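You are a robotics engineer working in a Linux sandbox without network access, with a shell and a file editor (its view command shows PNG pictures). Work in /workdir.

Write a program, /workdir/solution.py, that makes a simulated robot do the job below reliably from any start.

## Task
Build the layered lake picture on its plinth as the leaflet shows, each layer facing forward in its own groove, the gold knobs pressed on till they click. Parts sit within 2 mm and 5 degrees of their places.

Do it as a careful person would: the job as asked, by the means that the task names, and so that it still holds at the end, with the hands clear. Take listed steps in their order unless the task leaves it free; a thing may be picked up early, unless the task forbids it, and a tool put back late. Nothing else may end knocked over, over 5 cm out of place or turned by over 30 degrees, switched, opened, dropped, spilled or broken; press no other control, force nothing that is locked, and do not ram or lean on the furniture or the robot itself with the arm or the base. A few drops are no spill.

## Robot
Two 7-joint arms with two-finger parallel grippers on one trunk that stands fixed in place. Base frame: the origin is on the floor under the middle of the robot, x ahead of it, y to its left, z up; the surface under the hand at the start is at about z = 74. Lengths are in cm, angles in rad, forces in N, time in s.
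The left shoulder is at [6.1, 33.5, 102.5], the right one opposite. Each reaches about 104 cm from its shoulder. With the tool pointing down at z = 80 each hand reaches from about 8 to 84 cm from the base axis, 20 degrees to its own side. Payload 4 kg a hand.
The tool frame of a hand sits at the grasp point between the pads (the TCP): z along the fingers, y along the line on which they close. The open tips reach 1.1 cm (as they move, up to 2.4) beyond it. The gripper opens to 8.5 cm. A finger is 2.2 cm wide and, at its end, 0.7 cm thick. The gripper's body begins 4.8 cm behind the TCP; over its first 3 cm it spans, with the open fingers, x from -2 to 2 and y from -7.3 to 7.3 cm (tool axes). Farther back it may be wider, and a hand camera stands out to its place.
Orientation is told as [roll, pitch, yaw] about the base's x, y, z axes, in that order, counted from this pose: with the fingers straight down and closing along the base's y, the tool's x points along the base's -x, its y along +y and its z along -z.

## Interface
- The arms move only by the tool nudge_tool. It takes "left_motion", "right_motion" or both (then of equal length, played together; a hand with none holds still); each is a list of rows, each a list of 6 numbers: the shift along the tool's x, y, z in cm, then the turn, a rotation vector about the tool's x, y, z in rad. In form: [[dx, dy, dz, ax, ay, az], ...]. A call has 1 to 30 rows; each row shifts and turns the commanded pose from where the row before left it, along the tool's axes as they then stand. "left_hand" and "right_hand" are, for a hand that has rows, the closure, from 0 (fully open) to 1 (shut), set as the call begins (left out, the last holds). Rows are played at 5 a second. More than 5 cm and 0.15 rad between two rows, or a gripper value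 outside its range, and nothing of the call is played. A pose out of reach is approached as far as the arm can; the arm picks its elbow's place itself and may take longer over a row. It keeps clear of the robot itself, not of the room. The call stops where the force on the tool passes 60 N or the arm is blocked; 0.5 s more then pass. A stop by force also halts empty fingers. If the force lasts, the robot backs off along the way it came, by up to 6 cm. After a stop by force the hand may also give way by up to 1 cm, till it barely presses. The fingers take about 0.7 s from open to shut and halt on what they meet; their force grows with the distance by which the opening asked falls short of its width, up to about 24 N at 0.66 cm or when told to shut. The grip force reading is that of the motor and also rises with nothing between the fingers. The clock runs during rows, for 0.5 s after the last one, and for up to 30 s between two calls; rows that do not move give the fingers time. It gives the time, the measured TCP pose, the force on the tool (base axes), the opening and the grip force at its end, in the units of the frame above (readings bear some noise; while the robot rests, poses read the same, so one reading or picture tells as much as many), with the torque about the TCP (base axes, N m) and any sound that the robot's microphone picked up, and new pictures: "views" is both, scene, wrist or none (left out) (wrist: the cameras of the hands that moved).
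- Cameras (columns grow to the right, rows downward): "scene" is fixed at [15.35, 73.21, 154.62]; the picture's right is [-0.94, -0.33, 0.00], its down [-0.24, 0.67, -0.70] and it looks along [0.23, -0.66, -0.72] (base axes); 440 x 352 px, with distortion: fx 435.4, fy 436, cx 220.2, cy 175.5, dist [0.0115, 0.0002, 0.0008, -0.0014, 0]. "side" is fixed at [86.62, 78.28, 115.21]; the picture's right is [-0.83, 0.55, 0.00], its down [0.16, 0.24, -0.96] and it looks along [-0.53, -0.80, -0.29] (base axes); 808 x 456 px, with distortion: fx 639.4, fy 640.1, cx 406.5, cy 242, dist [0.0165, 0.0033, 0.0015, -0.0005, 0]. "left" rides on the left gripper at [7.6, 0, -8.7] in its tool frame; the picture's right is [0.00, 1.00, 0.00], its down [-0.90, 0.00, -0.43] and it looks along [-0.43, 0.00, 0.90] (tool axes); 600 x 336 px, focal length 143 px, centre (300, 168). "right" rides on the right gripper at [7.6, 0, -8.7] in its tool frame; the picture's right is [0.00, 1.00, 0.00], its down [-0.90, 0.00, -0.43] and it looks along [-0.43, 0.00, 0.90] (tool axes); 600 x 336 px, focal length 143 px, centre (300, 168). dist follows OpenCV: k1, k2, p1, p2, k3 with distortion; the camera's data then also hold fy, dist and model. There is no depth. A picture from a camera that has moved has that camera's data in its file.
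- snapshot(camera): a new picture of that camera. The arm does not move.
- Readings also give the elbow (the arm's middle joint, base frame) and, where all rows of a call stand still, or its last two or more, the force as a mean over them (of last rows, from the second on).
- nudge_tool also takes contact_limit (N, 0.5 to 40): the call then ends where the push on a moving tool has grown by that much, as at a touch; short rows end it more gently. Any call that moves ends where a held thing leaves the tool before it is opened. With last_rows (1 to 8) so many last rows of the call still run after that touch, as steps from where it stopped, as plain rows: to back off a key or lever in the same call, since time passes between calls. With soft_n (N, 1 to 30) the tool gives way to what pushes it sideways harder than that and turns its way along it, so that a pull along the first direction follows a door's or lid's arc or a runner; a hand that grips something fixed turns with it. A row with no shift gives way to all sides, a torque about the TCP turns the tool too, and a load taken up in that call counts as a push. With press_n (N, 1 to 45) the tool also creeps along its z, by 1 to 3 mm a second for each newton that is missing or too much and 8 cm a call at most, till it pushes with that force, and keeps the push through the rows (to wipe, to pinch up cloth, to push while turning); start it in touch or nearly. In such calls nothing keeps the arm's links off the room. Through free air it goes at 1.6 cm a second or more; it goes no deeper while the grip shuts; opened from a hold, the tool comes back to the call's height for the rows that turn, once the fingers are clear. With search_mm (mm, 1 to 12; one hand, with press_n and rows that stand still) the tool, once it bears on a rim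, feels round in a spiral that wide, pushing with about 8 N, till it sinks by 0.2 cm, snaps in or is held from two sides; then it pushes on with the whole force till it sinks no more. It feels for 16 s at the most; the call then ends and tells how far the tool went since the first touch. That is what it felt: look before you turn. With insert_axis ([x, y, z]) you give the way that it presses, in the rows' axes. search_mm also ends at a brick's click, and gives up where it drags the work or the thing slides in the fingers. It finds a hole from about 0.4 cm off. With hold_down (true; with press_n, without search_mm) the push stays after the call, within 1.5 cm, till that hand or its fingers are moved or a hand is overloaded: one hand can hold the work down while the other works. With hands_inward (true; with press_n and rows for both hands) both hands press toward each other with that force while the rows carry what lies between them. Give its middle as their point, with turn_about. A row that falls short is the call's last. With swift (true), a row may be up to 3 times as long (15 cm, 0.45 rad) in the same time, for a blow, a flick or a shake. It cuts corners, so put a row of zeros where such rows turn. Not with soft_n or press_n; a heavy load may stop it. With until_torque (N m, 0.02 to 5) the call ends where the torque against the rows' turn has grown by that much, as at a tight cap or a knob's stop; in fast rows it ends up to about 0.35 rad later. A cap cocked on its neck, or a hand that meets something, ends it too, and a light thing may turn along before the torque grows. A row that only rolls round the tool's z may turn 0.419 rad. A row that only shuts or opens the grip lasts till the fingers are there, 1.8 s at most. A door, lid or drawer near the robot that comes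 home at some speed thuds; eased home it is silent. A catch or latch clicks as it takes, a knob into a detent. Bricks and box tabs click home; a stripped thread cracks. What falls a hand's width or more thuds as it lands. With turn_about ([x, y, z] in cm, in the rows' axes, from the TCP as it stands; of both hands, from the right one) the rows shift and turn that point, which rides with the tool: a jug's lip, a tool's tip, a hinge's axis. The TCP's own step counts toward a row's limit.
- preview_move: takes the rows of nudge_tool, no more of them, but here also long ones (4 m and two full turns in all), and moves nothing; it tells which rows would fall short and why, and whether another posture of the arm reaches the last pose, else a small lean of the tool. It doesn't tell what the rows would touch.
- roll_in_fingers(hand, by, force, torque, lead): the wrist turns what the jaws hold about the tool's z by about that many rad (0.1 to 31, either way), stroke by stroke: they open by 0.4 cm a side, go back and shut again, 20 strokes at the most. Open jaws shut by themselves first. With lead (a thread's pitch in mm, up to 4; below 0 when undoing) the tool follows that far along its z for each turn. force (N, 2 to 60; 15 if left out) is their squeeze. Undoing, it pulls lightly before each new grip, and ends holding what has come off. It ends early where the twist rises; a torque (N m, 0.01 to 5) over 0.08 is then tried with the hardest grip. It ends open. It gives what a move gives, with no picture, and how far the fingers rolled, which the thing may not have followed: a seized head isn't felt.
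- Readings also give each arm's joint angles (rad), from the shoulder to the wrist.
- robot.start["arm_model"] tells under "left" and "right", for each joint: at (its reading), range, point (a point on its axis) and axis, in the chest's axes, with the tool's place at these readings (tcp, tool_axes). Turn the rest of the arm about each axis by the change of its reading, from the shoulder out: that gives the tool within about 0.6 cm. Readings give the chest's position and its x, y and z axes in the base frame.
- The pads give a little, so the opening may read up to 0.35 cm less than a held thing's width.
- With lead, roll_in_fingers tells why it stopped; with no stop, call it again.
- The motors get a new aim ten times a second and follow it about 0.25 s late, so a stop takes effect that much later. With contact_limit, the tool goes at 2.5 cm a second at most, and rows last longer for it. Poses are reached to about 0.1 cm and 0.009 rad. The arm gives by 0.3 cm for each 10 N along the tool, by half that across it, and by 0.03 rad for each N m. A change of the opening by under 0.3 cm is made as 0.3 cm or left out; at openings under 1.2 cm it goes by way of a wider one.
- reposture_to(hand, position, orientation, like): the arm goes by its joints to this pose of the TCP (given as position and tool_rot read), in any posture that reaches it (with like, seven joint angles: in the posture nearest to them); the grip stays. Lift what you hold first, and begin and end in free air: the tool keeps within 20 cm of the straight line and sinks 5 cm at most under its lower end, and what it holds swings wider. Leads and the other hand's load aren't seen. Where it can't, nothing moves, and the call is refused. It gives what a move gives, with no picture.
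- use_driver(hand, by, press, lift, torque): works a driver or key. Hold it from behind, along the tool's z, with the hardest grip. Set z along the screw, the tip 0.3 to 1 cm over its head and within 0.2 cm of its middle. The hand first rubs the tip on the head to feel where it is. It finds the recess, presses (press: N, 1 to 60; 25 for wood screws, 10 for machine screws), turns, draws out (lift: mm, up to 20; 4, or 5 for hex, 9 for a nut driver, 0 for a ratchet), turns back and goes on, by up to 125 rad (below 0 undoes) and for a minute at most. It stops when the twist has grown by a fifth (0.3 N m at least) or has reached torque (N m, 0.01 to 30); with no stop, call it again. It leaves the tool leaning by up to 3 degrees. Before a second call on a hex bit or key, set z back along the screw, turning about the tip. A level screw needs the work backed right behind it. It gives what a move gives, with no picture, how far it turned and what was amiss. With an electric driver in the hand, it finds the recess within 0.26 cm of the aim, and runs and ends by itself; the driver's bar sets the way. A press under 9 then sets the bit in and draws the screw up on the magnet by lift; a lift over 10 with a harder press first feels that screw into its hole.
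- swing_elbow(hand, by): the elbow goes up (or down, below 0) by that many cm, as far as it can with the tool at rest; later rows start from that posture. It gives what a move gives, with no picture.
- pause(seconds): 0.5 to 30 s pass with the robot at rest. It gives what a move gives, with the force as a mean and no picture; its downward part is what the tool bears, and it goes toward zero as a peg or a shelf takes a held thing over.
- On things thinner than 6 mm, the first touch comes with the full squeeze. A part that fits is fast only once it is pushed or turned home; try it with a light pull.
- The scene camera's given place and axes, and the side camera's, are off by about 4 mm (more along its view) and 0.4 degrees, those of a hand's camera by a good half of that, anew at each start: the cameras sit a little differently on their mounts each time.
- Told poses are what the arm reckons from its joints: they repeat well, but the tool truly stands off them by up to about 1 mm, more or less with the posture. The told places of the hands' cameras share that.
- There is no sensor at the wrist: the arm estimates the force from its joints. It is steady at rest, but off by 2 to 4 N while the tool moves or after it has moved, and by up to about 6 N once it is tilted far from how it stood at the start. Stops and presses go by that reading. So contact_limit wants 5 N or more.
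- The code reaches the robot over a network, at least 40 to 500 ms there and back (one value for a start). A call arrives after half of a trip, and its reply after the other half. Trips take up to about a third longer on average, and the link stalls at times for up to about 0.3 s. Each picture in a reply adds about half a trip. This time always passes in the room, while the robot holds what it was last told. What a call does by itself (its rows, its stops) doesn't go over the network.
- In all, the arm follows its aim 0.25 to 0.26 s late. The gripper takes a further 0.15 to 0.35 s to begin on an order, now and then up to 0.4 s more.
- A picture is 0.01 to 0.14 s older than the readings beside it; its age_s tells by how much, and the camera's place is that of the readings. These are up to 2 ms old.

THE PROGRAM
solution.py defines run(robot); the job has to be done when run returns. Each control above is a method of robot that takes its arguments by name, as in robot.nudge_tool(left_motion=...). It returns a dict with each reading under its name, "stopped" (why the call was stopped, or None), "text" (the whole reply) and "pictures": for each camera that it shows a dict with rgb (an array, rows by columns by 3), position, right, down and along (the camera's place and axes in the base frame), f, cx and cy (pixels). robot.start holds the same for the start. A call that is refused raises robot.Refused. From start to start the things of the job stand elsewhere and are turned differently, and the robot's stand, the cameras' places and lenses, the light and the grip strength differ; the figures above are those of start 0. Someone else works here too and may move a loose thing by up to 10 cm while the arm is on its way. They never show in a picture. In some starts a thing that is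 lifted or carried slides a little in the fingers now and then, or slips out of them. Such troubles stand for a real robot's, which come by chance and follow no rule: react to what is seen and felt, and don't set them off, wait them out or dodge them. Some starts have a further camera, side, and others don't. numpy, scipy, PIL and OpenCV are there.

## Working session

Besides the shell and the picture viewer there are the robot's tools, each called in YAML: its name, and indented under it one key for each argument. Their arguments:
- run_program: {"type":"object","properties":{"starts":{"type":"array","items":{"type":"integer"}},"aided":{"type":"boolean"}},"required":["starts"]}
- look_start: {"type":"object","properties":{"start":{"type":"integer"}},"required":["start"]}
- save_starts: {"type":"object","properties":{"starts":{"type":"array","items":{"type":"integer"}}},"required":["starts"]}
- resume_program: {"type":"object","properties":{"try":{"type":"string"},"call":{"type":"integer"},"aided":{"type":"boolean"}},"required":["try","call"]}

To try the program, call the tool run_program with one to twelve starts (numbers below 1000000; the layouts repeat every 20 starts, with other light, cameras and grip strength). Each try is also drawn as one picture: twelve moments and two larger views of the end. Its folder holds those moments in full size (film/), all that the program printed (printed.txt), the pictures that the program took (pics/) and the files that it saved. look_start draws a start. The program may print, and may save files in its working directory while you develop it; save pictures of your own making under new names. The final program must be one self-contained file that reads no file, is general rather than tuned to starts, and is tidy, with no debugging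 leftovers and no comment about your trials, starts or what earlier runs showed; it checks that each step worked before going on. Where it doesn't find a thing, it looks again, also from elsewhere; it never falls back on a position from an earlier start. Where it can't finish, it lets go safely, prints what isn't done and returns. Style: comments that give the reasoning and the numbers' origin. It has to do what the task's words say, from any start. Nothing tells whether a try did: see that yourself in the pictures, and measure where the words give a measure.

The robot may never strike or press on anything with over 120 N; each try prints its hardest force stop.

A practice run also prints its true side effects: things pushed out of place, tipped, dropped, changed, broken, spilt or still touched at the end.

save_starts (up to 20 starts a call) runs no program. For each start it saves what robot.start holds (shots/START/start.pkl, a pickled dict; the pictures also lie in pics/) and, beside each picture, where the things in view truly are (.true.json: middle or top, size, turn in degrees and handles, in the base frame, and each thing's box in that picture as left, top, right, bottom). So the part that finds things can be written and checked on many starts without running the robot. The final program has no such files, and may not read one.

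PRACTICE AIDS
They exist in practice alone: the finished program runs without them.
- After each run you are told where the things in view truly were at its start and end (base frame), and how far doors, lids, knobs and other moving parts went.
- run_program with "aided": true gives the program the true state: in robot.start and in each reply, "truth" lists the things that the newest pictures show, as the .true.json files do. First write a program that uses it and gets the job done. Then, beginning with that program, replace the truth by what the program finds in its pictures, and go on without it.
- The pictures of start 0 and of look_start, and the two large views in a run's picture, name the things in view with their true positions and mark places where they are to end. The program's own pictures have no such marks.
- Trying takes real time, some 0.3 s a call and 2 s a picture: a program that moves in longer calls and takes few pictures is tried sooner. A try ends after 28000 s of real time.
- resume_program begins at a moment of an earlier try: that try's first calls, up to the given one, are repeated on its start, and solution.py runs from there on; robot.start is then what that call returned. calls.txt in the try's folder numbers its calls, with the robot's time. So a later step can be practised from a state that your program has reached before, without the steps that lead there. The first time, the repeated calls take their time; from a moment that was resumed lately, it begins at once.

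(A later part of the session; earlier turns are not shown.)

run_program:
  starts: [536,537,538,539,540,541,542,543,544,545,546,547]

```text
start 536: the program ran to its end; ended at 740 s after 411 calls; force stops 0; side effects: none; picture: runs/050_start536/film.png
truly, at the start (base frame, cm): picture plinth middle [43.0, -7.5, 75.2], turned -90.0 degrees; grooved frame side middle [49.5, -25.8, 81.5], turned -88.0 degrees; grooved frame side middle [49.7, -32.8, 81.5], turned -88.0 degrees; window mount middle [35.3, 16.4, 79.6], turned -86.0 degrees; reeds layer middle [42.8, 16.9, 79.6], turned -86.0 degrees; boat layer middle [50.4, 17.5, 79.6], turned -86.0 degrees; lake layer middle [31.5, 16.1, 79.6], turned -86.0 degrees; pines layer middle [54.2, 17.8, 79.6], turned -86.0 degrees; mountain layer middle [39.0, 16.7, 79.6], turned -86.0 degrees; sky layer middle [46.6, 17.2, 79.6], turned -86.0 degrees; open top plate middle [42.5, -41.1, 75.9], turned 2.0 degrees; pegged paper rose middle [33.1, -15.2, 75.3], turned 94.0 degrees; pegged paper rose middle [41.5, -34.2, 76.1], turned 115.0 degrees; gold knob middle [30.1, -36.8, 75.8], turned -86.0 degrees; gold knob middle [47.0, -19.1, 74.9], turned -6.0 degrees; picture layer board middle [42.8, 16.9, 75.0], turned -86.0 degrees
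truly, at the end (base frame, cm): picture plinth middle [43.4, -7.4, 75.2], turned -94.0 degrees; grooved frame side middle [45.3, -0.8, 81.5], turned -94.0 degrees; grooved frame side middle [44.3, -14.2, 81.5], turned 86.0 degrees; window mount middle [42.3, -7.3, 81.2], turned -94.0 degrees; reeds layer middle [43.1, -7.4, 81.2], turned -94.0 degrees; boat layer middle [44.0, -7.5, 81.2], turned -94.0 degrees; lake layer middle [44.8, -7.6, 81.2], turned -94.0 degrees; pines layer middle [45.5, -7.6, 81.2], turned -94.0 degrees; mountain layer middle [46.4, -7.7, 81.2], turned -94.0 degrees; sky layer middle [47.1, -7.7, 81.2], turned -94.0 degrees; open top plate middle [44.8, -7.6, 86.5], turned 86.0 degrees; pegged paper rose middle [40.1, -3.1, 76.4], turned 143.0 degrees; pegged paper rose middle [39.5, -11.1, 76.4], turned -170.0 degrees; gold knob middle [44.2, -14.5, 87.9], turned -75.0 degrees; gold knob middle [45.3, -0.6, 87.9], turned 80.0 degrees; cardboard base middle [44.0, -53.9, 74.5], turned 90.0 degrees
The lake picture is built.

start 537: the program ran to its end; ended at 1058 s after 580 calls; force stops 0; side effects: none; picture: runs/050_start537/film.png
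truly, at the start (base frame, cm): picture plinth middle [42.6, 5.9, 75.2], turned -75.0 degrees; grooved frame side middle [45.1, -11.9, 81.5], turned -92.0 degrees; grooved frame side middle [44.8, -18.9, 81.5], turned -92.0 degrees; window mount middle [29.7, 32.7, 79.6], turned -95.0 degrees; reeds layer middle [37.2, 32.1, 79.6], turned -95.0 degrees; boat layer middle [44.8, 31.4, 79.6], turned -95.0 degrees; lake layer middle [25.9, 33.1, 79.6], turned -95.0 degrees; pines layer middle [48.6, 31.1, 79.6], turned -95.0 degrees; mountain layer middle [33.5, 32.4, 79.6], turned -95.0 degrees; sky layer middle [41.0, 31.7, 79.6], turned -95.0 degrees; open top plate middle [36.9, -26.6, 75.9], turned -2.0 degrees; pegged paper rose middle [31.2, -1.4, 75.3], turned 29.0 degrees; pegged paper rose middle [41.0, -8.0, 76.1], turned -83.0 degrees; gold knob middle [26.6, -20.9, 75.8], turned 178.0 degrees; gold knob middle [24.9, -9.7, 75.8], turned -20.0 degrees; picture layer board middle [37.2, 32.1, 75.0], turned -95.0 degrees
truly, at the end (base frame, cm): picture plinth middle [42.8, 5.9, 75.2], turned -75.0 degrees; grooved frame side middle [42.4, 12.8, 81.5], turned -75.0 degrees; grooved frame side middle [45.8, -0.2, 81.5], turned 105.0 degrees; window mount middle [41.7, 5.7, 81.2], turned -75.0 degrees; reeds layer middle [42.6, 5.9, 81.2], turned -75.0 degrees; boat layer middle [43.3, 6.1, 81.2], turned -75.0 degrees; lake layer middle [44.1, 6.3, 81.2], turned -75.0 degrees; pines layer middle [44.9, 6.5, 81.2], turned -75.0 degrees; mountain layer middle [45.6, 6.7, 81.2], turned -75.0 degrees; sky layer middle [46.4, 6.9, 81.2], turned -75.0 degrees; open top plate middle [44.1, 6.3, 86.5], turned 105.0 degrees; pegged paper rose middle [38.3, 8.8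, 76.4], turned 44.0 degrees; pegged paper rose middle [40.4, 1.1, 76.4], turned -90.0 degrees; gold knob middle [45.9, -0.4, 87.9], turned 175.0 degrees; gold knob middle [42.3, 13.0, 87.9], turned -23.0 degrees; cardboard base middle [40.2, -38.8, 74.5], turned 89.0 degrees
Trying again: the side's tenon doesn't go into its slot.
Trying again: the side isn't where it was.
The lake picture is built.

start 538: the program ran to its end; ended at 672 s after 395 calls; force stops 0; side effects: none; picture: runs/050_start538/film.png
truly, at the start (base frame, cm): picture plinth middle [48.6, -1.0, 75.2], turned 13.0 degrees; grooved frame side middle [56.5, -21.2, 81.5], turned -90.0 degrees; grooved frame side middle [56.5, -28.2, 81.5], turned -90.0 degrees; window mount middle [41.9, 21.4, 79.6], turned -86.0 degrees; reeds layer middle [49.4, 21.9, 79.6], turned -86.0 degrees; boat layer middle [57.0, 22.4, 79.6], turned -86.0 degrees; lake layer middle [38.1, 21.1, 79.6], turned -86.0 degrees; pines layer middle [60.8, 22.7, 79.6], turned -86.0 degrees; mountain layer middle [45.7, 21.6, 79.6], turned -86.0 degrees; sky layer middle [53.2, 22.2, 79.6], turned -86.0 degrees; open top plate middle [49.0, -36.3, 75.9], turned 0.0 degrees; pegged paper rose middle [47.2, -12.0, 75.3], turned -15.0 degrees; pegged paper rose middle [35.8, -35.2, 76.1], turned 11.0 degrees; gold knob middle [34.1, -26.8, 75.0], turned -112.0 degrees; gold knob middle [48.4, -27.7, 75.8], turned 94.0 degrees; picture frame board middle [49.0, -28.5, 75.2], turned -90.0 degrees
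truly, at the end (base frame, cm): picture plinth middle [48.6, -1.1, 75.2], turned 14.0 degrees; grooved frame side middle [54.8, 1.8, 81.5], turned -166.0 degrees; grooved frame side middle [41.7, -1.3, 81.5], turned 13.0 degrees; window mount middle [48.8, -2.1, 81.2], turned 13.0 degrees; reeds layer middle [48.6, -1.3, 81.2], turned 14.0 degrees; boat layer middle [48.4, -0.5, 81.2], turned 13.0 degrees; lake layer middle [48.3, 0.2, 81.2], turned 14.0 degrees; pines layer middle [48.1, 1.0, 81.2], turned 14.0 degrees; mountain layer middle [47.9, 1.8, 81.2], turned 14.0 degrees; sky layer middle [47.7, 2.5, 81.2], turned 14.0 degrees; open top plate middle [48.2, 0.2, 86.5], turned 14.0 degrees; pegged paper rose middle [45.6, -5.5, 76.4], turned -151.0 degrees; pegged paper rose middle [53.3, -3.6, 76.4], turned 42.0 degrees; gold knob middle [55.0, 1.9, 87.9], turned -79.0 degrees; gold knob middle [41.5, -1.4, 87.9], turned 126.0 degrees; cardboard base middle [48.8, -48.3, 74.5], turned 92.0 degrees
The lake picture is built.

start 539: the program ran to its end; ended at 823 s after 417 calls; force stops 0; side effects: none; picture: runs/050_start539/film.png
truly, at the start (base frame, cm): picture plinth middle [37.3, -6.9, 75.2], turned 3.0 degrees; grooved frame side middle [51.5, -26.2, 81.5], turned -90.0 degrees; grooved frame side middle [51.5, -33.2, 81.5], turned -90.0 degrees; window mount middle [35.0, 16.3, 79.6], turned -80.0 degrees; reeds layer middle [42.5, 17.6, 79.6], turned -80.0 degrees; boat layer middle [50.0, 18.9, 79.6], turned -80.0 degrees; lake layer middle [31.3, 15.6, 79.6], turned -80.0 degrees; pines layer middle [53.7, 19.5, 79.6], turned -80.0 degrees; mountain layer middle [38.7, 16.9, 79.6], turned -80.0 degrees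; sky layer middle [46.2, 18.2, 79.6], turned -80.0 degrees; open top plate middle [44.0, -41.3, 75.9], turned 0.0 degrees; pegged paper rose middle [51.8, -16.9, 75.3], turned -73.0 degrees; pegged paper rose middle [29.8, -18.1, 75.3], turned -117.0 degrees; gold knob middle [32.0, -38.7, 75.8], turned 88.0 degrees; gold knob middle [37.6, -35.2, 75.8], turned -36.0 degrees; picture layer board middle [42.5, 17.6, 75.0], turned -80.0 degrees
truly, at the end (base frame, cm): picture plinth middle [37.2, -6.9, 75.2], turned 3.0 degrees; grooved frame side middle [30.4, -5.9, 81.5], turned 3.0 degrees; grooved frame side middle [43.8, -5.1, 81.5], turned -177.0 degrees; window mount middle [37.3, -7.9, 81.2], turned 3.0 degrees; reeds layer middle [37.2, -7.1, 81.2], turned 3.0 degrees; boat layer middle [37.2, -6.3, 81.2], turned 3.0 degrees; lake layer middle [37.1, -5.5, 81.2], turned 3.0 degrees; pines layer middle [37.1, -4.7, 81.2], turned 3.0 degrees; mountain layer middle [37.0, -3.9, 81.2], turned 3.0 degrees; sky layer middle [37.0, -3.1, 81.2], turned 3.0 degrees; open top plate middle [37.1, -5.6, 86.5], turned 3.0 degrees; pegged paper rose middle [33.4, -10.7, 76.4], turned 46.0 degrees; pegged paper rose middle [41.4, -10.3, 76.4], turned -154.0 degrees; gold knob middle [44.1, -5.1, 87.9], turned 133.0 degrees; gold knob middle [30.2, -5.9, 87.9], turned 21.0 degrees; cardboard base middle [47.9, -54.0, 74.5], turned 87.0 degrees
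Trying again: the part slipped out of the left hand.
The lake picture is built.

start 540: the program ran to its end; ended at 696 s after 397 calls; force stops 0; side effects: none; picture: runs/050_start540/film.png
truly, at the start (base frame, cm): picture plinth middle [31.8, 3.7, 75.2], turned 86.0 degrees; grooved frame side middle [46.5, -16.2, 81.5], turned -90.0 degrees; grooved frame side middle [46.5, -23.2, 81.5], turned -90.0 degrees; window mount middle [30.6, 27.7, 79.6], turned -91.0 degrees; reeds layer middle [38.2, 27.5, 79.6], turned -91.0 degrees; boat layer middle [45.8, 27.3, 79.6], turned -91.0 degrees; lake layer middle [26.8, 27.8, 79.6], turned -91.0 degrees; pines layer middle [49.6, 27.2, 79.6], turned -91.0 degrees; mountain layer middle [34.4, 27.6, 79.6], turned -91.0 degrees; sky layer middle [42.0, 27.4, 79.6], turned -91.0 degrees; open top plate middle [39.0, -31.3, 75.9], turned 0.0 degrees; pegged paper rose middle [27.6, -26.4, 76.1], turned -43.0 degrees; pegged paper rose middle [32.4, -9.2, 75.3], turned 166.0 degrees; gold knob middle [38.6, -25.0, 75.8], turned -116.0 degrees; gold knob middle [32.4, -25.3, 75.8], turned 178.0 degrees; picture frame board middle [39.0, -23.5, 75.2], turned -90.0 degrees
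truly, at the end (base frame, cm): picture plinth middle [32.1, 3.9, 75.2], turned 86.0 degrees; grooved frame side middle [31.2, 10.7, 81.5], turned -94.0 degrees; grooved frame side middle [30.2, -2.6, 81.5], turned 86.0 degrees; window mount middle [33.1, 3.9, 81.2], turned 86.0 degrees; reeds layer middle [32.3, 3.9, 81.2], turned 86.0 degrees; boat layer middle [31.4, 4.0, 81.2], turned 86.0 degrees; lake layer middle [30.7, 4.1, 81.2], turned 86.0 degrees; pines layer middle [29.9, 4.1, 81.2], turned 86.0 degrees; mountain layer middle [29.1, 4.2, 81.2], turned 86.0 degrees; sky layer middle [28.3, 4.2, 81.2], turned 86.0 degrees; open top plate middle [30.7, 4.0, 86.5], turned 86.0 degrees; pegged paper rose middle [35.3, -0.3, 76.4], turned 24.0 degrees; pegged paper rose middle [35.9, 7.6, 76.4], turned -136.0 degrees; gold knob middle [30.2, -2.9, 87.9], turned -83.0 degrees; gold knob middle [31.2, 10.9, 87.9], turned -132.0 degrees; cardboard base middle [39.7, -44.3, 74.5], turned 96.0 degrees
Trying again: the sky layer isn't where it was.
The lake picture is built.

start 541: the program ran to its end; ended at 699 s after 385 calls; force stops 0; side effects: none; picture: runs/050_start541/film.png
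truly, at the start (base frame, cm): picture plinth middle [55.5, 1.6, 75.2], turned 80.0 degrees; grooved frame side middle [61.5, -16.2, 81.5], turned -90.0 degrees; grooved frame side middle [61.5, -23.2, 81.5], turned -90.0 degrees; window mount middle [45.2, 28.4, 79.6], turned -92.0 degrees; reeds layer middle [52.8, 28.1, 79.6], turned -92.0 degrees; boat layer middle [60.4, 27.9, 79.6], turned -92.0 degrees; lake layer middle [41.4, 28.5, 79.6], turned -92.0 degrees; pines layer middle [64.2, 27.8, 79.6], turned -92.0 degrees; mountain layer middle [49.0, 28.2, 79.6], turned -92.0 degrees; sky layer middle [56.6, 28.0, 79.6], turned -92.0 degrees; open top plate middle [54.0, -31.3, 75.9], turned 0.0 degrees; pegged paper rose middle [46.0, -15.5, 76.1], turned -56.0 degrees; pegged paper rose middle [40.1, -28.7, 76.1], turned -170.0 degrees; gold knob middle [52.9, -11.4, 75.8], turned -52.0 degrees; gold knob middle [40.9, -20.1, 75.8], turned 16.0 degrees; picture layer board middle [52.8, 28.1, 75.0], turned -92.0 degrees
truly, at the end (base frame, cm): picture plinth middle [55.5, 1.6, 75.2], turned 80.0 degrees; grooved frame side middle [55.3, 8.5, 81.5], turned -100.0 degrees; grooved frame side middle [52.9, -4.8, 81.5], turned 80.0 degrees; window mount middle [56.5, 1.5, 81.2], turned 80.0 degrees; reeds layer middle [55.7, 1.6, 81.2], turned 80.0 degrees; boat layer middle [54.9, 1.8, 81.2], turned 80.0 degrees; lake layer middle [54.1, 1.9, 81.2], turned 80.0 degrees; pines layer middle [53.3, 2.0, 81.2], turned 80.0 degrees; mountain layer middle [52.5, 2.2, 81.2], turned 80.0 degrees; sky layer middle [51.7, 2.3, 81.2], turned 80.0 degrees; open top plate middle [54.1, 1.9, 86.6], turned 80.0 degrees; pegged paper rose middle [58.3, -3.0, 76.4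], turned -52.0 degrees; pegged paper rose middle [59.7, 4.8, 76.4], turned 124.0 degrees; gold knob middle [52.9, -5.0, 87.9], turned -25.0 degrees; gold knob middle [55.4, 8.8, 87.9], turned 41.0 degrees; cardboard base middle [55.2, -43.9, 74.5], turned 92.0 degrees
Trying again: the green rose is easier for the other hand.
The lake picture is built.

start 542: the program ran to its end; ended at 1173 s after 560 calls; force stops 0; side effects: none; picture: runs/050_start542/film.png
truly, at the start (base frame, cm): picture plinth middle [39.2, 2.7, 75.2], turned 52.0 degrees; grooved frame side middle [51.5, -16.3, 81.5], turned -90.0 degrees; grooved frame side middle [51.5, -23.3, 81.5], turned -90.0 degrees; window mount middle [34.7, 27.9, 79.6], turned -88.0 degrees; reeds layer middle [42.3, 28.2, 79.6], turned -88.0 degrees; boat layer middle [49.9, 28.5, 79.6], turned -88.0 degrees; lake layer middle [30.9, 27.8, 79.6], turned -88.0 degrees; pines layer middle [53.7, 28.7, 79.6], turned -88.0 degrees; mountain layer middle [38.5, 28.1, 79.6], turned -88.0 degrees; sky layer middle [46.1, 28.4, 79.6], turned -88.0 degrees; open top plate middle [44.0, -31.3, 75.9], turned 0.0 degrees; pegged paper rose middle [32.3, -30.6, 76.1], turned 161.0 degrees; pegged paper rose middle [40.3, -16.8, 76.4], turned 44.0 degrees; gold knob middle [27.4, -25.5, 74.9], turned -102.0 degrees; gold knob middle [36.2, -9.6, 74.9], turned 178.0 degrees; picture frame board middle [44.0, -23.5, 75.2], turned -90.0 degrees
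truly, at the end (base frame, cm): picture plinth middle [39.2, 2.6, 75.2], turned 52.0 degrees; grooved frame side middle [42.2, 8.9, 81.5], turned -128.0 degrees; grooved frame side middle [34.0, -1.8, 81.5], turned 52.0 degrees; window mount middle [40.0, 2.1, 81.2], turned 52.0 degrees; reeds layer middle [39.4, 2.6, 81.2], turned 52.0 degrees; boat layer middle [38.8, 3.1, 81.2], turned 52.0 degrees; lake layer middle [38.1, 3.6, 81.2], turned 52.0 degrees; pines layer middle [37.5, 4.1, 81.2], turned 52.0 degrees; mountain layer middle [36.8, 4.6, 81.2], turned 52.0 degrees; sky layer middle [36.2, 5.1, 81.2], turned 52.0 degrees; open top plate middle [38.1, 3.6, 86.6], turned 52.0 degrees; pegged paper rose middle [39.6, -2.7, 76.4], turned -143.0 degrees; pegged paper rose middle [44.5, 3.6, 76.4], turned 75.0 degrees; gold knob middle [42.4, 9.1, 87.9], turned -51.0 degrees; gold knob middle [33.8, -2.0, 87.9], turned -119.0 degrees; cardboard base middle [47.4, -43.3, 74.5], turned 88.0 degrees
Trying again: the part slipped out of the left hand.
Trying again: the mountain layer can't be gripped as it lies.
Trying again: out of the left hand's reach.
The lake picture is built.

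start 543: the program ran to its end; ended at 1305 s after 504 calls; force stops 0; side effects: none; picture: runs/050_start543/film.png
truly, at the start (base frame, cm): picture plinth middle [38.5, 2.4, 75.2], turned 67.0 degrees; grooved frame side middle [51.5, -16.2, 81.5], turned -90.0 degrees; grooved frame side middle [51.5, -23.2, 81.5], turned -90.0 degrees; window mount middle [36.4, 28.5, 79.6], turned -90.0 degrees; reeds layer middle [44.0, 28.5, 79.6], turned -90.0 degrees; boat layer middle [51.6, 28.5, 79.6], turned -90.0 degrees; lake layer middle [32.6, 28.5, 79.6], turned -90.0 degrees; pines layer middle [55.4, 28.5, 79.6], turned -90.0 degrees; mountain layer middle [40.2, 28.5, 79.6], turned -90.0 degrees; sky layer middle [47.8, 28.5, 79.6], turned -90.0 degrees; open top plate middle [44.0, -31.3, 75.9], turned 0.0 degrees; pegged paper rose middle [46.6, -11.4, 76.1], turned 76.0 degrees; pegged paper rose middle [41.2, -11.3, 76.1], turned -106.0 degrees; gold knob middle [30.7, -28.7, 75.8], turned -105.0 degrees; gold knob middle [41.4, -18.4, 75.8], turned 70.0 degrees; lake picture leaflet middle [72.1, 3.1, 87.3], turned -83.0 degrees
truly, at the end (base frame, cm): picture plinth middle [38.4, 2.4, 75.2], turned 68.0 degrees; grooved frame side middle [39.6, 9.2, 81.5], turned -112.0 degrees; grooved frame side middle [34.5, -3.2, 81.5], turned 68.0 degrees; window mount middle [39.3, 2.1, 81.2], turned 68.0 degrees; reeds layer middle [38.6, 2.4, 81.2], turned 68.0 degrees; boat layer middle [37.8, 2.7, 81.2], turned 68.0 degrees; lake layer middle [37.1, 3.0, 81.2], turned 68.0 degrees; pines layer middle [36.3, 3.3, 81.2], turned 68.0 degrees; mountain layer middle [35.6, 3.6, 81.2], turned 68.0 degrees; sky layer middle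 [34.9, 3.9, 81.2], turned 68.0 degrees; open top plate middle [37.0, 3.0, 86.5], turned 68.0 degrees; pegged paper rose middle [46.6, -11.4, 76.1], turned 76.0 degrees; pegged paper rose middle [43.1, 4.8, 76.4], turned -63.0 degrees; gold knob middle [39.7, 9.4, 87.9], turned -57.0 degrees; gold knob middle [34.4, -3.5, 87.9], turned 100.0 degrees; cardboard base middle [46.1, -43.8, 74.5], turned 94.0 degrees
Trying again: the green rose isn't in its hole.
Trying again: the green rose can't be gripped as it lies.
Trying again: the green rose can't be gripped as it lies.
Trying again: the green rose can't be gripped as it lies.
Trying again: the green rose can't be gripped as it lies.
Trying again: the green rose can't be gripped as it lies.
Trying again: the green rose can't be gripped as it lies.
Trying again: the green rose can't be gripped as it lies.
Trying again: the green rose can't be gripped as it lies.
Trying again: the green rose can't be gripped as it lies.
Trying again: the green rose can't be gripped as it lies.
Trying again: the green rose can't be gripped as it lies.
Stopped: the green rose can't be gripped as it lies. Not done: the green rose, the pink rose.

start 544: the program ran to its end; ended at 1038 s after 496 calls; force stops 0; side effects: none; picture: runs/050_start544/film.png
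truly, at the start (base frame, cm): picture plinth middle [42.7, -3.2, 75.2], turned 119.0 degrees; grooved frame side middle [46.5, -22.0, 81.5], turned -91.0 degrees; grooved frame side middle [46.4, -29.0, 81.5], turned -91.0 degrees; window mount middle [31.4, 23.5, 79.6], turned -90.0 degrees; reeds layer middle [39.0, 23.5, 79.6], turned -90.0 degrees; boat layer middle [46.6, 23.5, 79.6], turned -90.0 degrees; lake layer middle [27.6, 23.5, 79.6], turned -90.0 degrees; pines layer middle [50.4, 23.5, 79.6], turned -90.0 degrees; mountain layer middle [35.2, 23.5, 79.6], turned -90.0 degrees; sky layer middle [42.8, 23.5, 79.6], turned -90.0 degrees; open top plate middle [38.8, -36.9, 75.9], turned -1.0 degrees; pegged paper rose middle [30.1, -19.9, 76.4], turned -35.0 degrees; pegged paper rose middle [40.1, -23.4, 76.1], turned 178.0 degrees; gold knob middle [26.5, -30.8, 75.8], turned 90.0 degrees; gold knob middle [29.0, -10.8, 75.0], turned 160.0 degrees; lake picture leaflet middle [67.5, -10.8, 87.3], turned -82.0 degrees
truly, at the end (base frame, cm): picture plinth middle [41.1, -3.8, 75.2], turned 113.0 degrees; grooved frame side middle [37.2, 1.9, 81.5], turned -67.0 degrees; grooved frame side middle [42.5, -10.5, 81.5], turned 113.0 degrees; window mount middle [42.1, -3.3, 81.2], turned 113.0 degrees; reeds layer middle [41.4, -3.6, 81.2], turned 113.0 degrees; boat layer middle [40.6, -3.9, 81.2], turned 113.0 degrees; lake layer middle [39.9, -4.3, 81.2], turned 113.0 degrees; pines layer middle [39.2, -4.6, 81.2], turned 113.0 degrees; mountain layer middle [38.4, -4.9, 81.2], turned 113.0 degrees; sky layer middle [37.7, -5.3, 81.2], turned 113.0 degrees; open top plate middle [39.9, -4.3, 86.5], turned 113.0 degrees; pegged paper rose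 middle [49.2, -4.5, 75.3], turned -113.0 degrees; pegged paper rose middle [42.9, 1.4, 76.4], turned -142.0 degrees; gold knob middle [37.1, 2.1, 87.9], turned -167.0 degrees; gold knob middle [42.6, -10.7, 87.9], turned 146.0 degrees; cardboard base middle [38.4, -49.3, 74.5], turned 91.0 degrees
Trying again: the gold knob isn't where it was.
Trying again: the pink rose isn't in its hole.
Trying again: the pink rose can't be gripped as it lies.
Trying again: the pink rose can't be gripped as it lies.
Trying again: the pink rose can't be gripped as it lies.
Trying again: the pink rose can't be gripped as it lies.
Trying again: the pink rose can't be gripped as it lies.
Trying again: the pink rose can't be gripped as it lies.
Trying again: the pink rose can't be gripped as it lies.
Trying again: the pink rose can't be gripped as it lies.
Trying again: the pink rose can't be gripped as it lies.
Trying again: the pink rose can't be gripped as it lies.
Trying again: the pink rose can't be gripped as it lies.
Stopped: the pink rose can't be gripped as it lies. Not done: the pink rose.

start 545: the program ran to its end; ended at 699 s after 396 calls; force stops 0; side effects: none; picture: runs/050_start545/film.png
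truly, at the start (base frame, cm): picture plinth middle [31.9, 0.8, 75.2], turned 104.0 degrees; grooved frame side middle [46.5, -16.3, 81.5], turned -90.0 degrees; grooved frame side middle [46.5, -23.3, 81.5], turned -90.0 degrees; window mount middle [30.7, 28.1, 79.6], turned -93.0 degrees; reeds layer middle [38.3, 27.7, 79.6], turned -93.0 degrees; boat layer middle [45.9, 27.3, 79.6], turned -93.0 degrees; lake layer middle [26.9, 28.4, 79.6], turned -93.0 degrees; pines layer middle [49.7, 27.1, 79.6], turned -93.0 degrees; mountain layer middle [34.5, 27.9, 79.6], turned -93.0 degrees; sky layer middle [42.1, 27.5, 79.6], turned -93.0 degrees; open top plate middle [39.0, -31.3, 75.9], turned 0.0 degrees; pegged paper rose middle [27.3, -31.0, 76.1], turned 117.0 degrees; pegged paper rose middle [31.4, -19.3, 76.1], turned -130.0 degrees; gold knob middle [40.3, -20.5, 75.8], turned -81.0 degrees; gold knob middle [49.0, -6.2, 75.0], turned 83.0 degrees; picture layer board middle [38.3, 27.7, 75.0], turned -93.0 degrees
truly, at the end (base frame, cm): picture plinth middle [32.1, 1.2, 75.2], turned 101.0 degrees; grooved frame side middle [29.5, 7.6, 81.5], turned -79.0 degrees; grooved frame side middle [32.1, -5.6, 81.5], turned 101.0 degrees; window mount middle [33.1, 1.5, 81.2], turned 101.0 degrees; reeds layer middle [32.3, 1.3, 81.2], turned 101.0 degrees; boat layer middle [31.5, 1.2, 81.2], turned 101.0 degrees; lake layer middle [30.7, 1.0, 81.2], turned 101.0 degrees; pines layer middle [30.0, 0.9, 81.2], turned 101.0 degrees; mountain layer middle [29.2, 0.7, 81.2], turned 101.0 degrees; sky layer middle [28.4, 0.6, 81.2], turned 101.0 degrees; open top plate middle [30.8, 1.0, 86.5], turned 101.0 degrees; pegged paper rose middle [36.4,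 -2.0, 76.4], turned -151.0 degrees; pegged paper rose middle [34.8, 5.8, 76.4], turned -87.0 degrees; gold knob middle [32.1, -5.8, 87.9], turned -51.0 degrees; gold knob middle [29.4, 7.8, 87.9], turned 112.0 degrees; cardboard base middle [41.4, -43.9, 74.5], turned 90.0 degrees
The lake picture is built.

start 546: the program ran to its end; ended at 1045 s after 541 calls; force stops 0; side effects: none; picture: runs/050_start546/film.png
truly, at the start (base frame, cm): picture plinth middle [55.6, 3.3, 75.2], turned 14.0 degrees; grooved frame side middle [60.3, -16.6, 81.5], turned -91.0 degrees; grooved frame side middle [60.1, -23.6, 81.5], turned -91.0 degrees; window mount middle [44.2, 26.6, 79.6], turned -93.0 degrees; reeds layer middle [51.8, 26.3, 79.6], turned -93.0 degrees; boat layer middle [59.4, 25.9, 79.6], turned -93.0 degrees; lake layer middle [40.4, 26.8, 79.6], turned -93.0 degrees; pines layer middle [63.2, 25.7, 79.6], turned -93.0 degrees; mountain layer middle [48.0, 26.4, 79.6], turned -93.0 degrees; sky layer middle [55.6, 26.1, 79.6], turned -93.0 degrees; open top plate middle [52.4, -31.4, 75.9], turned -1.0 degrees; pegged paper rose middle [49.5, -9.8, 74.8], turned 55.0 degrees; pegged paper rose middle [39.1, -25.8, 76.1], turned 37.0 degrees; gold knob middle [56.9, -9.7, 74.9], turned 174.0 degrees; gold knob middle [44.3, -9.8, 74.9], turned -2.0 degrees; picture layer board middle [51.8, 26.3, 75.0], turned -93.0 degrees
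truly, at the end (base frame, cm): picture plinth middle [55.6, 3.2, 75.2], turned 13.0 degrees; grooved frame side middle [61.8, 6.1, 81.5], turned -167.0 degrees; grooved frame side middle [48.8, 3.0, 81.5], turned 13.0 degrees; window mount middle [55.9, 2.3, 81.2], turned 13.0 degrees; reeds layer middle [55.7, 3.0, 81.2], turned 13.0 degrees; boat layer middle [55.5, 3.8, 81.2], turned 13.0 degrees; lake layer middle [55.4, 4.6, 81.2], turned 14.0 degrees; pines layer middle [55.2, 5.4, 81.2], turned 13.0 degrees; mountain layer middle [55.0, 6.1, 81.2], turned 13.0 degrees; sky layer middle [54.8, 6.9, 81.2], turned 13.0 degrees; open top plate middle [55.3, 4.6, 86.5], turned 14.0 degrees; pegged paper rose middle [52.6, -1.2, 76.4], turned 69.0 degrees; pegged paper rose middle [60.3, 0.6, 76.4], turned 59.0 degrees; gold knob middle [48.5, 3.0, 87.9], turned -98.0 degrees; gold knob middle [62.1, 6.2, 87.9], turned 80.0 degrees; cardboard base middle [52.7, -44.3, 74.5], turned 88.0 degrees
Trying again: the part slipped out of the left hand.
Trying again: the fingers closed to 1.43 cm, not 1.15.
Trying again: the fingers met something on their way.
The lake picture is built.

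start 547: the program ran to its end; ended at 625 s after 387 calls; force stops 0; side effects: none; picture: runs/050_start547/film.png
truly, at the start (base frame, cm): picture plinth middle [42.9, -12.7, 75.2], turned 57.0 degrees; grooved frame side middle [51.9, -31.2, 81.5], turned -89.0 degrees; grooved frame side middle [52.0, -38.2, 81.5], turned -89.0 degrees; window mount middle [36.4, 13.5, 79.6], turned -90.0 degrees; reeds layer middle [44.0, 13.5, 79.6], turned -90.0 degrees; boat layer middle [51.6, 13.5, 79.6], turned -90.0 degrees; lake layer middle [32.6, 13.5, 79.6], turned -90.0 degrees; pines layer middle [55.4, 13.5, 79.6], turned -90.0 degrees; mountain layer middle [40.2, 13.5, 79.6], turned -90.0 degrees; sky layer middle [47.8, 13.5, 79.6], turned -90.0 degrees; open top plate middle [44.7, -46.4, 75.9], turned 1.0 degrees; pegged paper rose middle [35.3, -36.0, 76.1], turned -10.0 degrees; pegged paper rose middle [59.0, -21.7, 75.3], turned 18.0 degrees; gold knob middle [32.7, -44.8, 75.8], turned 143.0 degrees; gold knob middle [45.6, -26.6, 75.8], turned 178.0 degrees; picture frame board middle [44.5, -38.6, 75.2], turned -89.0 degrees
truly, at the end (base frame, cm): picture plinth middle [43.0, -12.7, 75.2], turned 57.0 degrees; grooved frame side middle [45.5, -6.3, 81.5], turned -123.0 degrees; grooved frame side middle [38.1, -17.5, 81.5], turned 57.0 degrees; window mount middle [43.8, -13.2, 81.2], turned 57.0 degrees; reeds layer middle [43.2, -12.8, 81.2], turned 57.0 degrees; boat layer middle [42.5, -12.3, 81.2], turned 57.0 degrees; lake layer middle [41.8, -11.9, 81.2], turned 57.0 degrees; pines layer middle [41.2, -11.5, 81.2], turned 57.0 degrees; mountain layer middle [40.5, -11.0, 81.2], turned 57.0 degrees;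 sky layer middle [39.8, -10.6, 81.2], turned 57.0 degrees; open top plate middle [41.8, -11.9, 86.5], turned 57.0 degrees; pegged paper rose middle [43.7, -18.0, 76.4], turned 38.0 degrees; pegged paper rose middle [48.1, -11.3, 76.4], turned 56.0 degrees; gold knob middle [45.6, -6.1, 87.9], turned -159.0 degrees; gold knob middle [38.0, -17.7, 87.9], turned -161.0 degrees; cardboard base middle [43.5, -59.4, 74.5], turned 93.0 degrees
The lake picture is built.
```

```bash
cd /workdir; for s in 543 544; do echo == $s; cat runs/050_start$s/printed.txt | head -30; ls runs/050_start$s/pics | tail -40 | tr '\n' ' '; echo; tail -130 runs/050_start$s/calls.txt | cut -c1-150 | head -5; done
```

```text
== 543
Trying again: the green rose isn't in its hole.
Trying again: the green rose can't be gripped as it lies.
Trying again: the green rose can't be gripped as it lies.
Trying again: the green rose can't be gripped as it lies.
Trying again: the green rose can't be gripped as it lies.
Trying again: the green rose can't be gripped as it lies.
Trying again: the green rose can't be gripped as it lies.
Trying again: the green rose can't be gripped as it lies.
Trying again: the green rose can't be gripped as it lies.
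Trying again: the green rose can't be gripped as it lies.
Trying again: the green rose can't be gripped as it lies.
Trying again: the green rose can't be gripped as it lies.
Stopped: the green rose can't be gripped as it lies. Not done: the green rose, the pink rose.
497_right.json 497_right.png 499_right.json 499_right.png 501_right.json 501_right.png 503_right.json 503_right.png 505_right.json 505_right.png 513_right.json 513_right.png 515_right.json 515_right.png 517_right.json 517_right.png 519_right.json 519_right.png 521_right.json 521_right.png 529_right.json 529_right.png 531_right.json 531_right.png 533_right.json 533_right.png 535_right.json 535_right.png 537_right.json 537_right.png 545_right.json 545_right.png 548_right.json 548_right.png 550_right.json 550_right.png 552_right.json 552_right.png 554_right.json 554_right.png 
375 766.6 s snapshot
376 768.5 s nudge_tool
377 768.8 s snapshot
378 800.8 s nudge_tool
379 803.5 s nudge_tool
== 544
Trying again: the gold knob isn't where it was.
Trying again: the pink rose isn't in its hole.
Trying again: the pink rose can't be gripped as it lies.
Trying again: the pink rose can't be gripped as it lies.
Trying again: the pink rose can't be gripped as it lies.
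Trying again: the pink rose can't be gripped as it lies.
Trying again: the pink rose can't be gripped as it lies.
Trying again: the pink rose can't be gripped as it lies.
Trying again: the pink rose can't be gripped as it lies.
Trying again: the pink rose can't be gripped as it lies.
Trying again: the pink rose can't be gripped as it lies.
Trying again: the pink rose can't be gripped as it lies.
Trying again: the pink rose can't be gripped as it lies.
Stopped: the pink rose can't be gripped as it lies. Not done: the pink rose.
499_right.json 499_right.png 501_right.json 501_right.png 506_left.json 506_left.png 508_left.json 508_left.png 510_left.json 510_left.png 514_right.json 514_right.png 516_right.json 516_right.png 518_right.json 518_right.png 520_right.json 520_right.png 522_right.json 522_right.png 525_right.json 525_right.png 529_left.json 529_left.png 531_left.json 531_left.png 533_left.json 533_left.png 537_right.json 537_right.png 539_right.json 539_right.png 542_right.json 542_right.png 544_right.json 544_right.png 546_right.json 546_right.png 548_right.json 548_right.png 
367 665.5 s nudge_tool
368 665.8 s snapshot
369 668.0 s nudge_tool
370 671.7 s nudge_tool
371 672.0 s snapshot
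```

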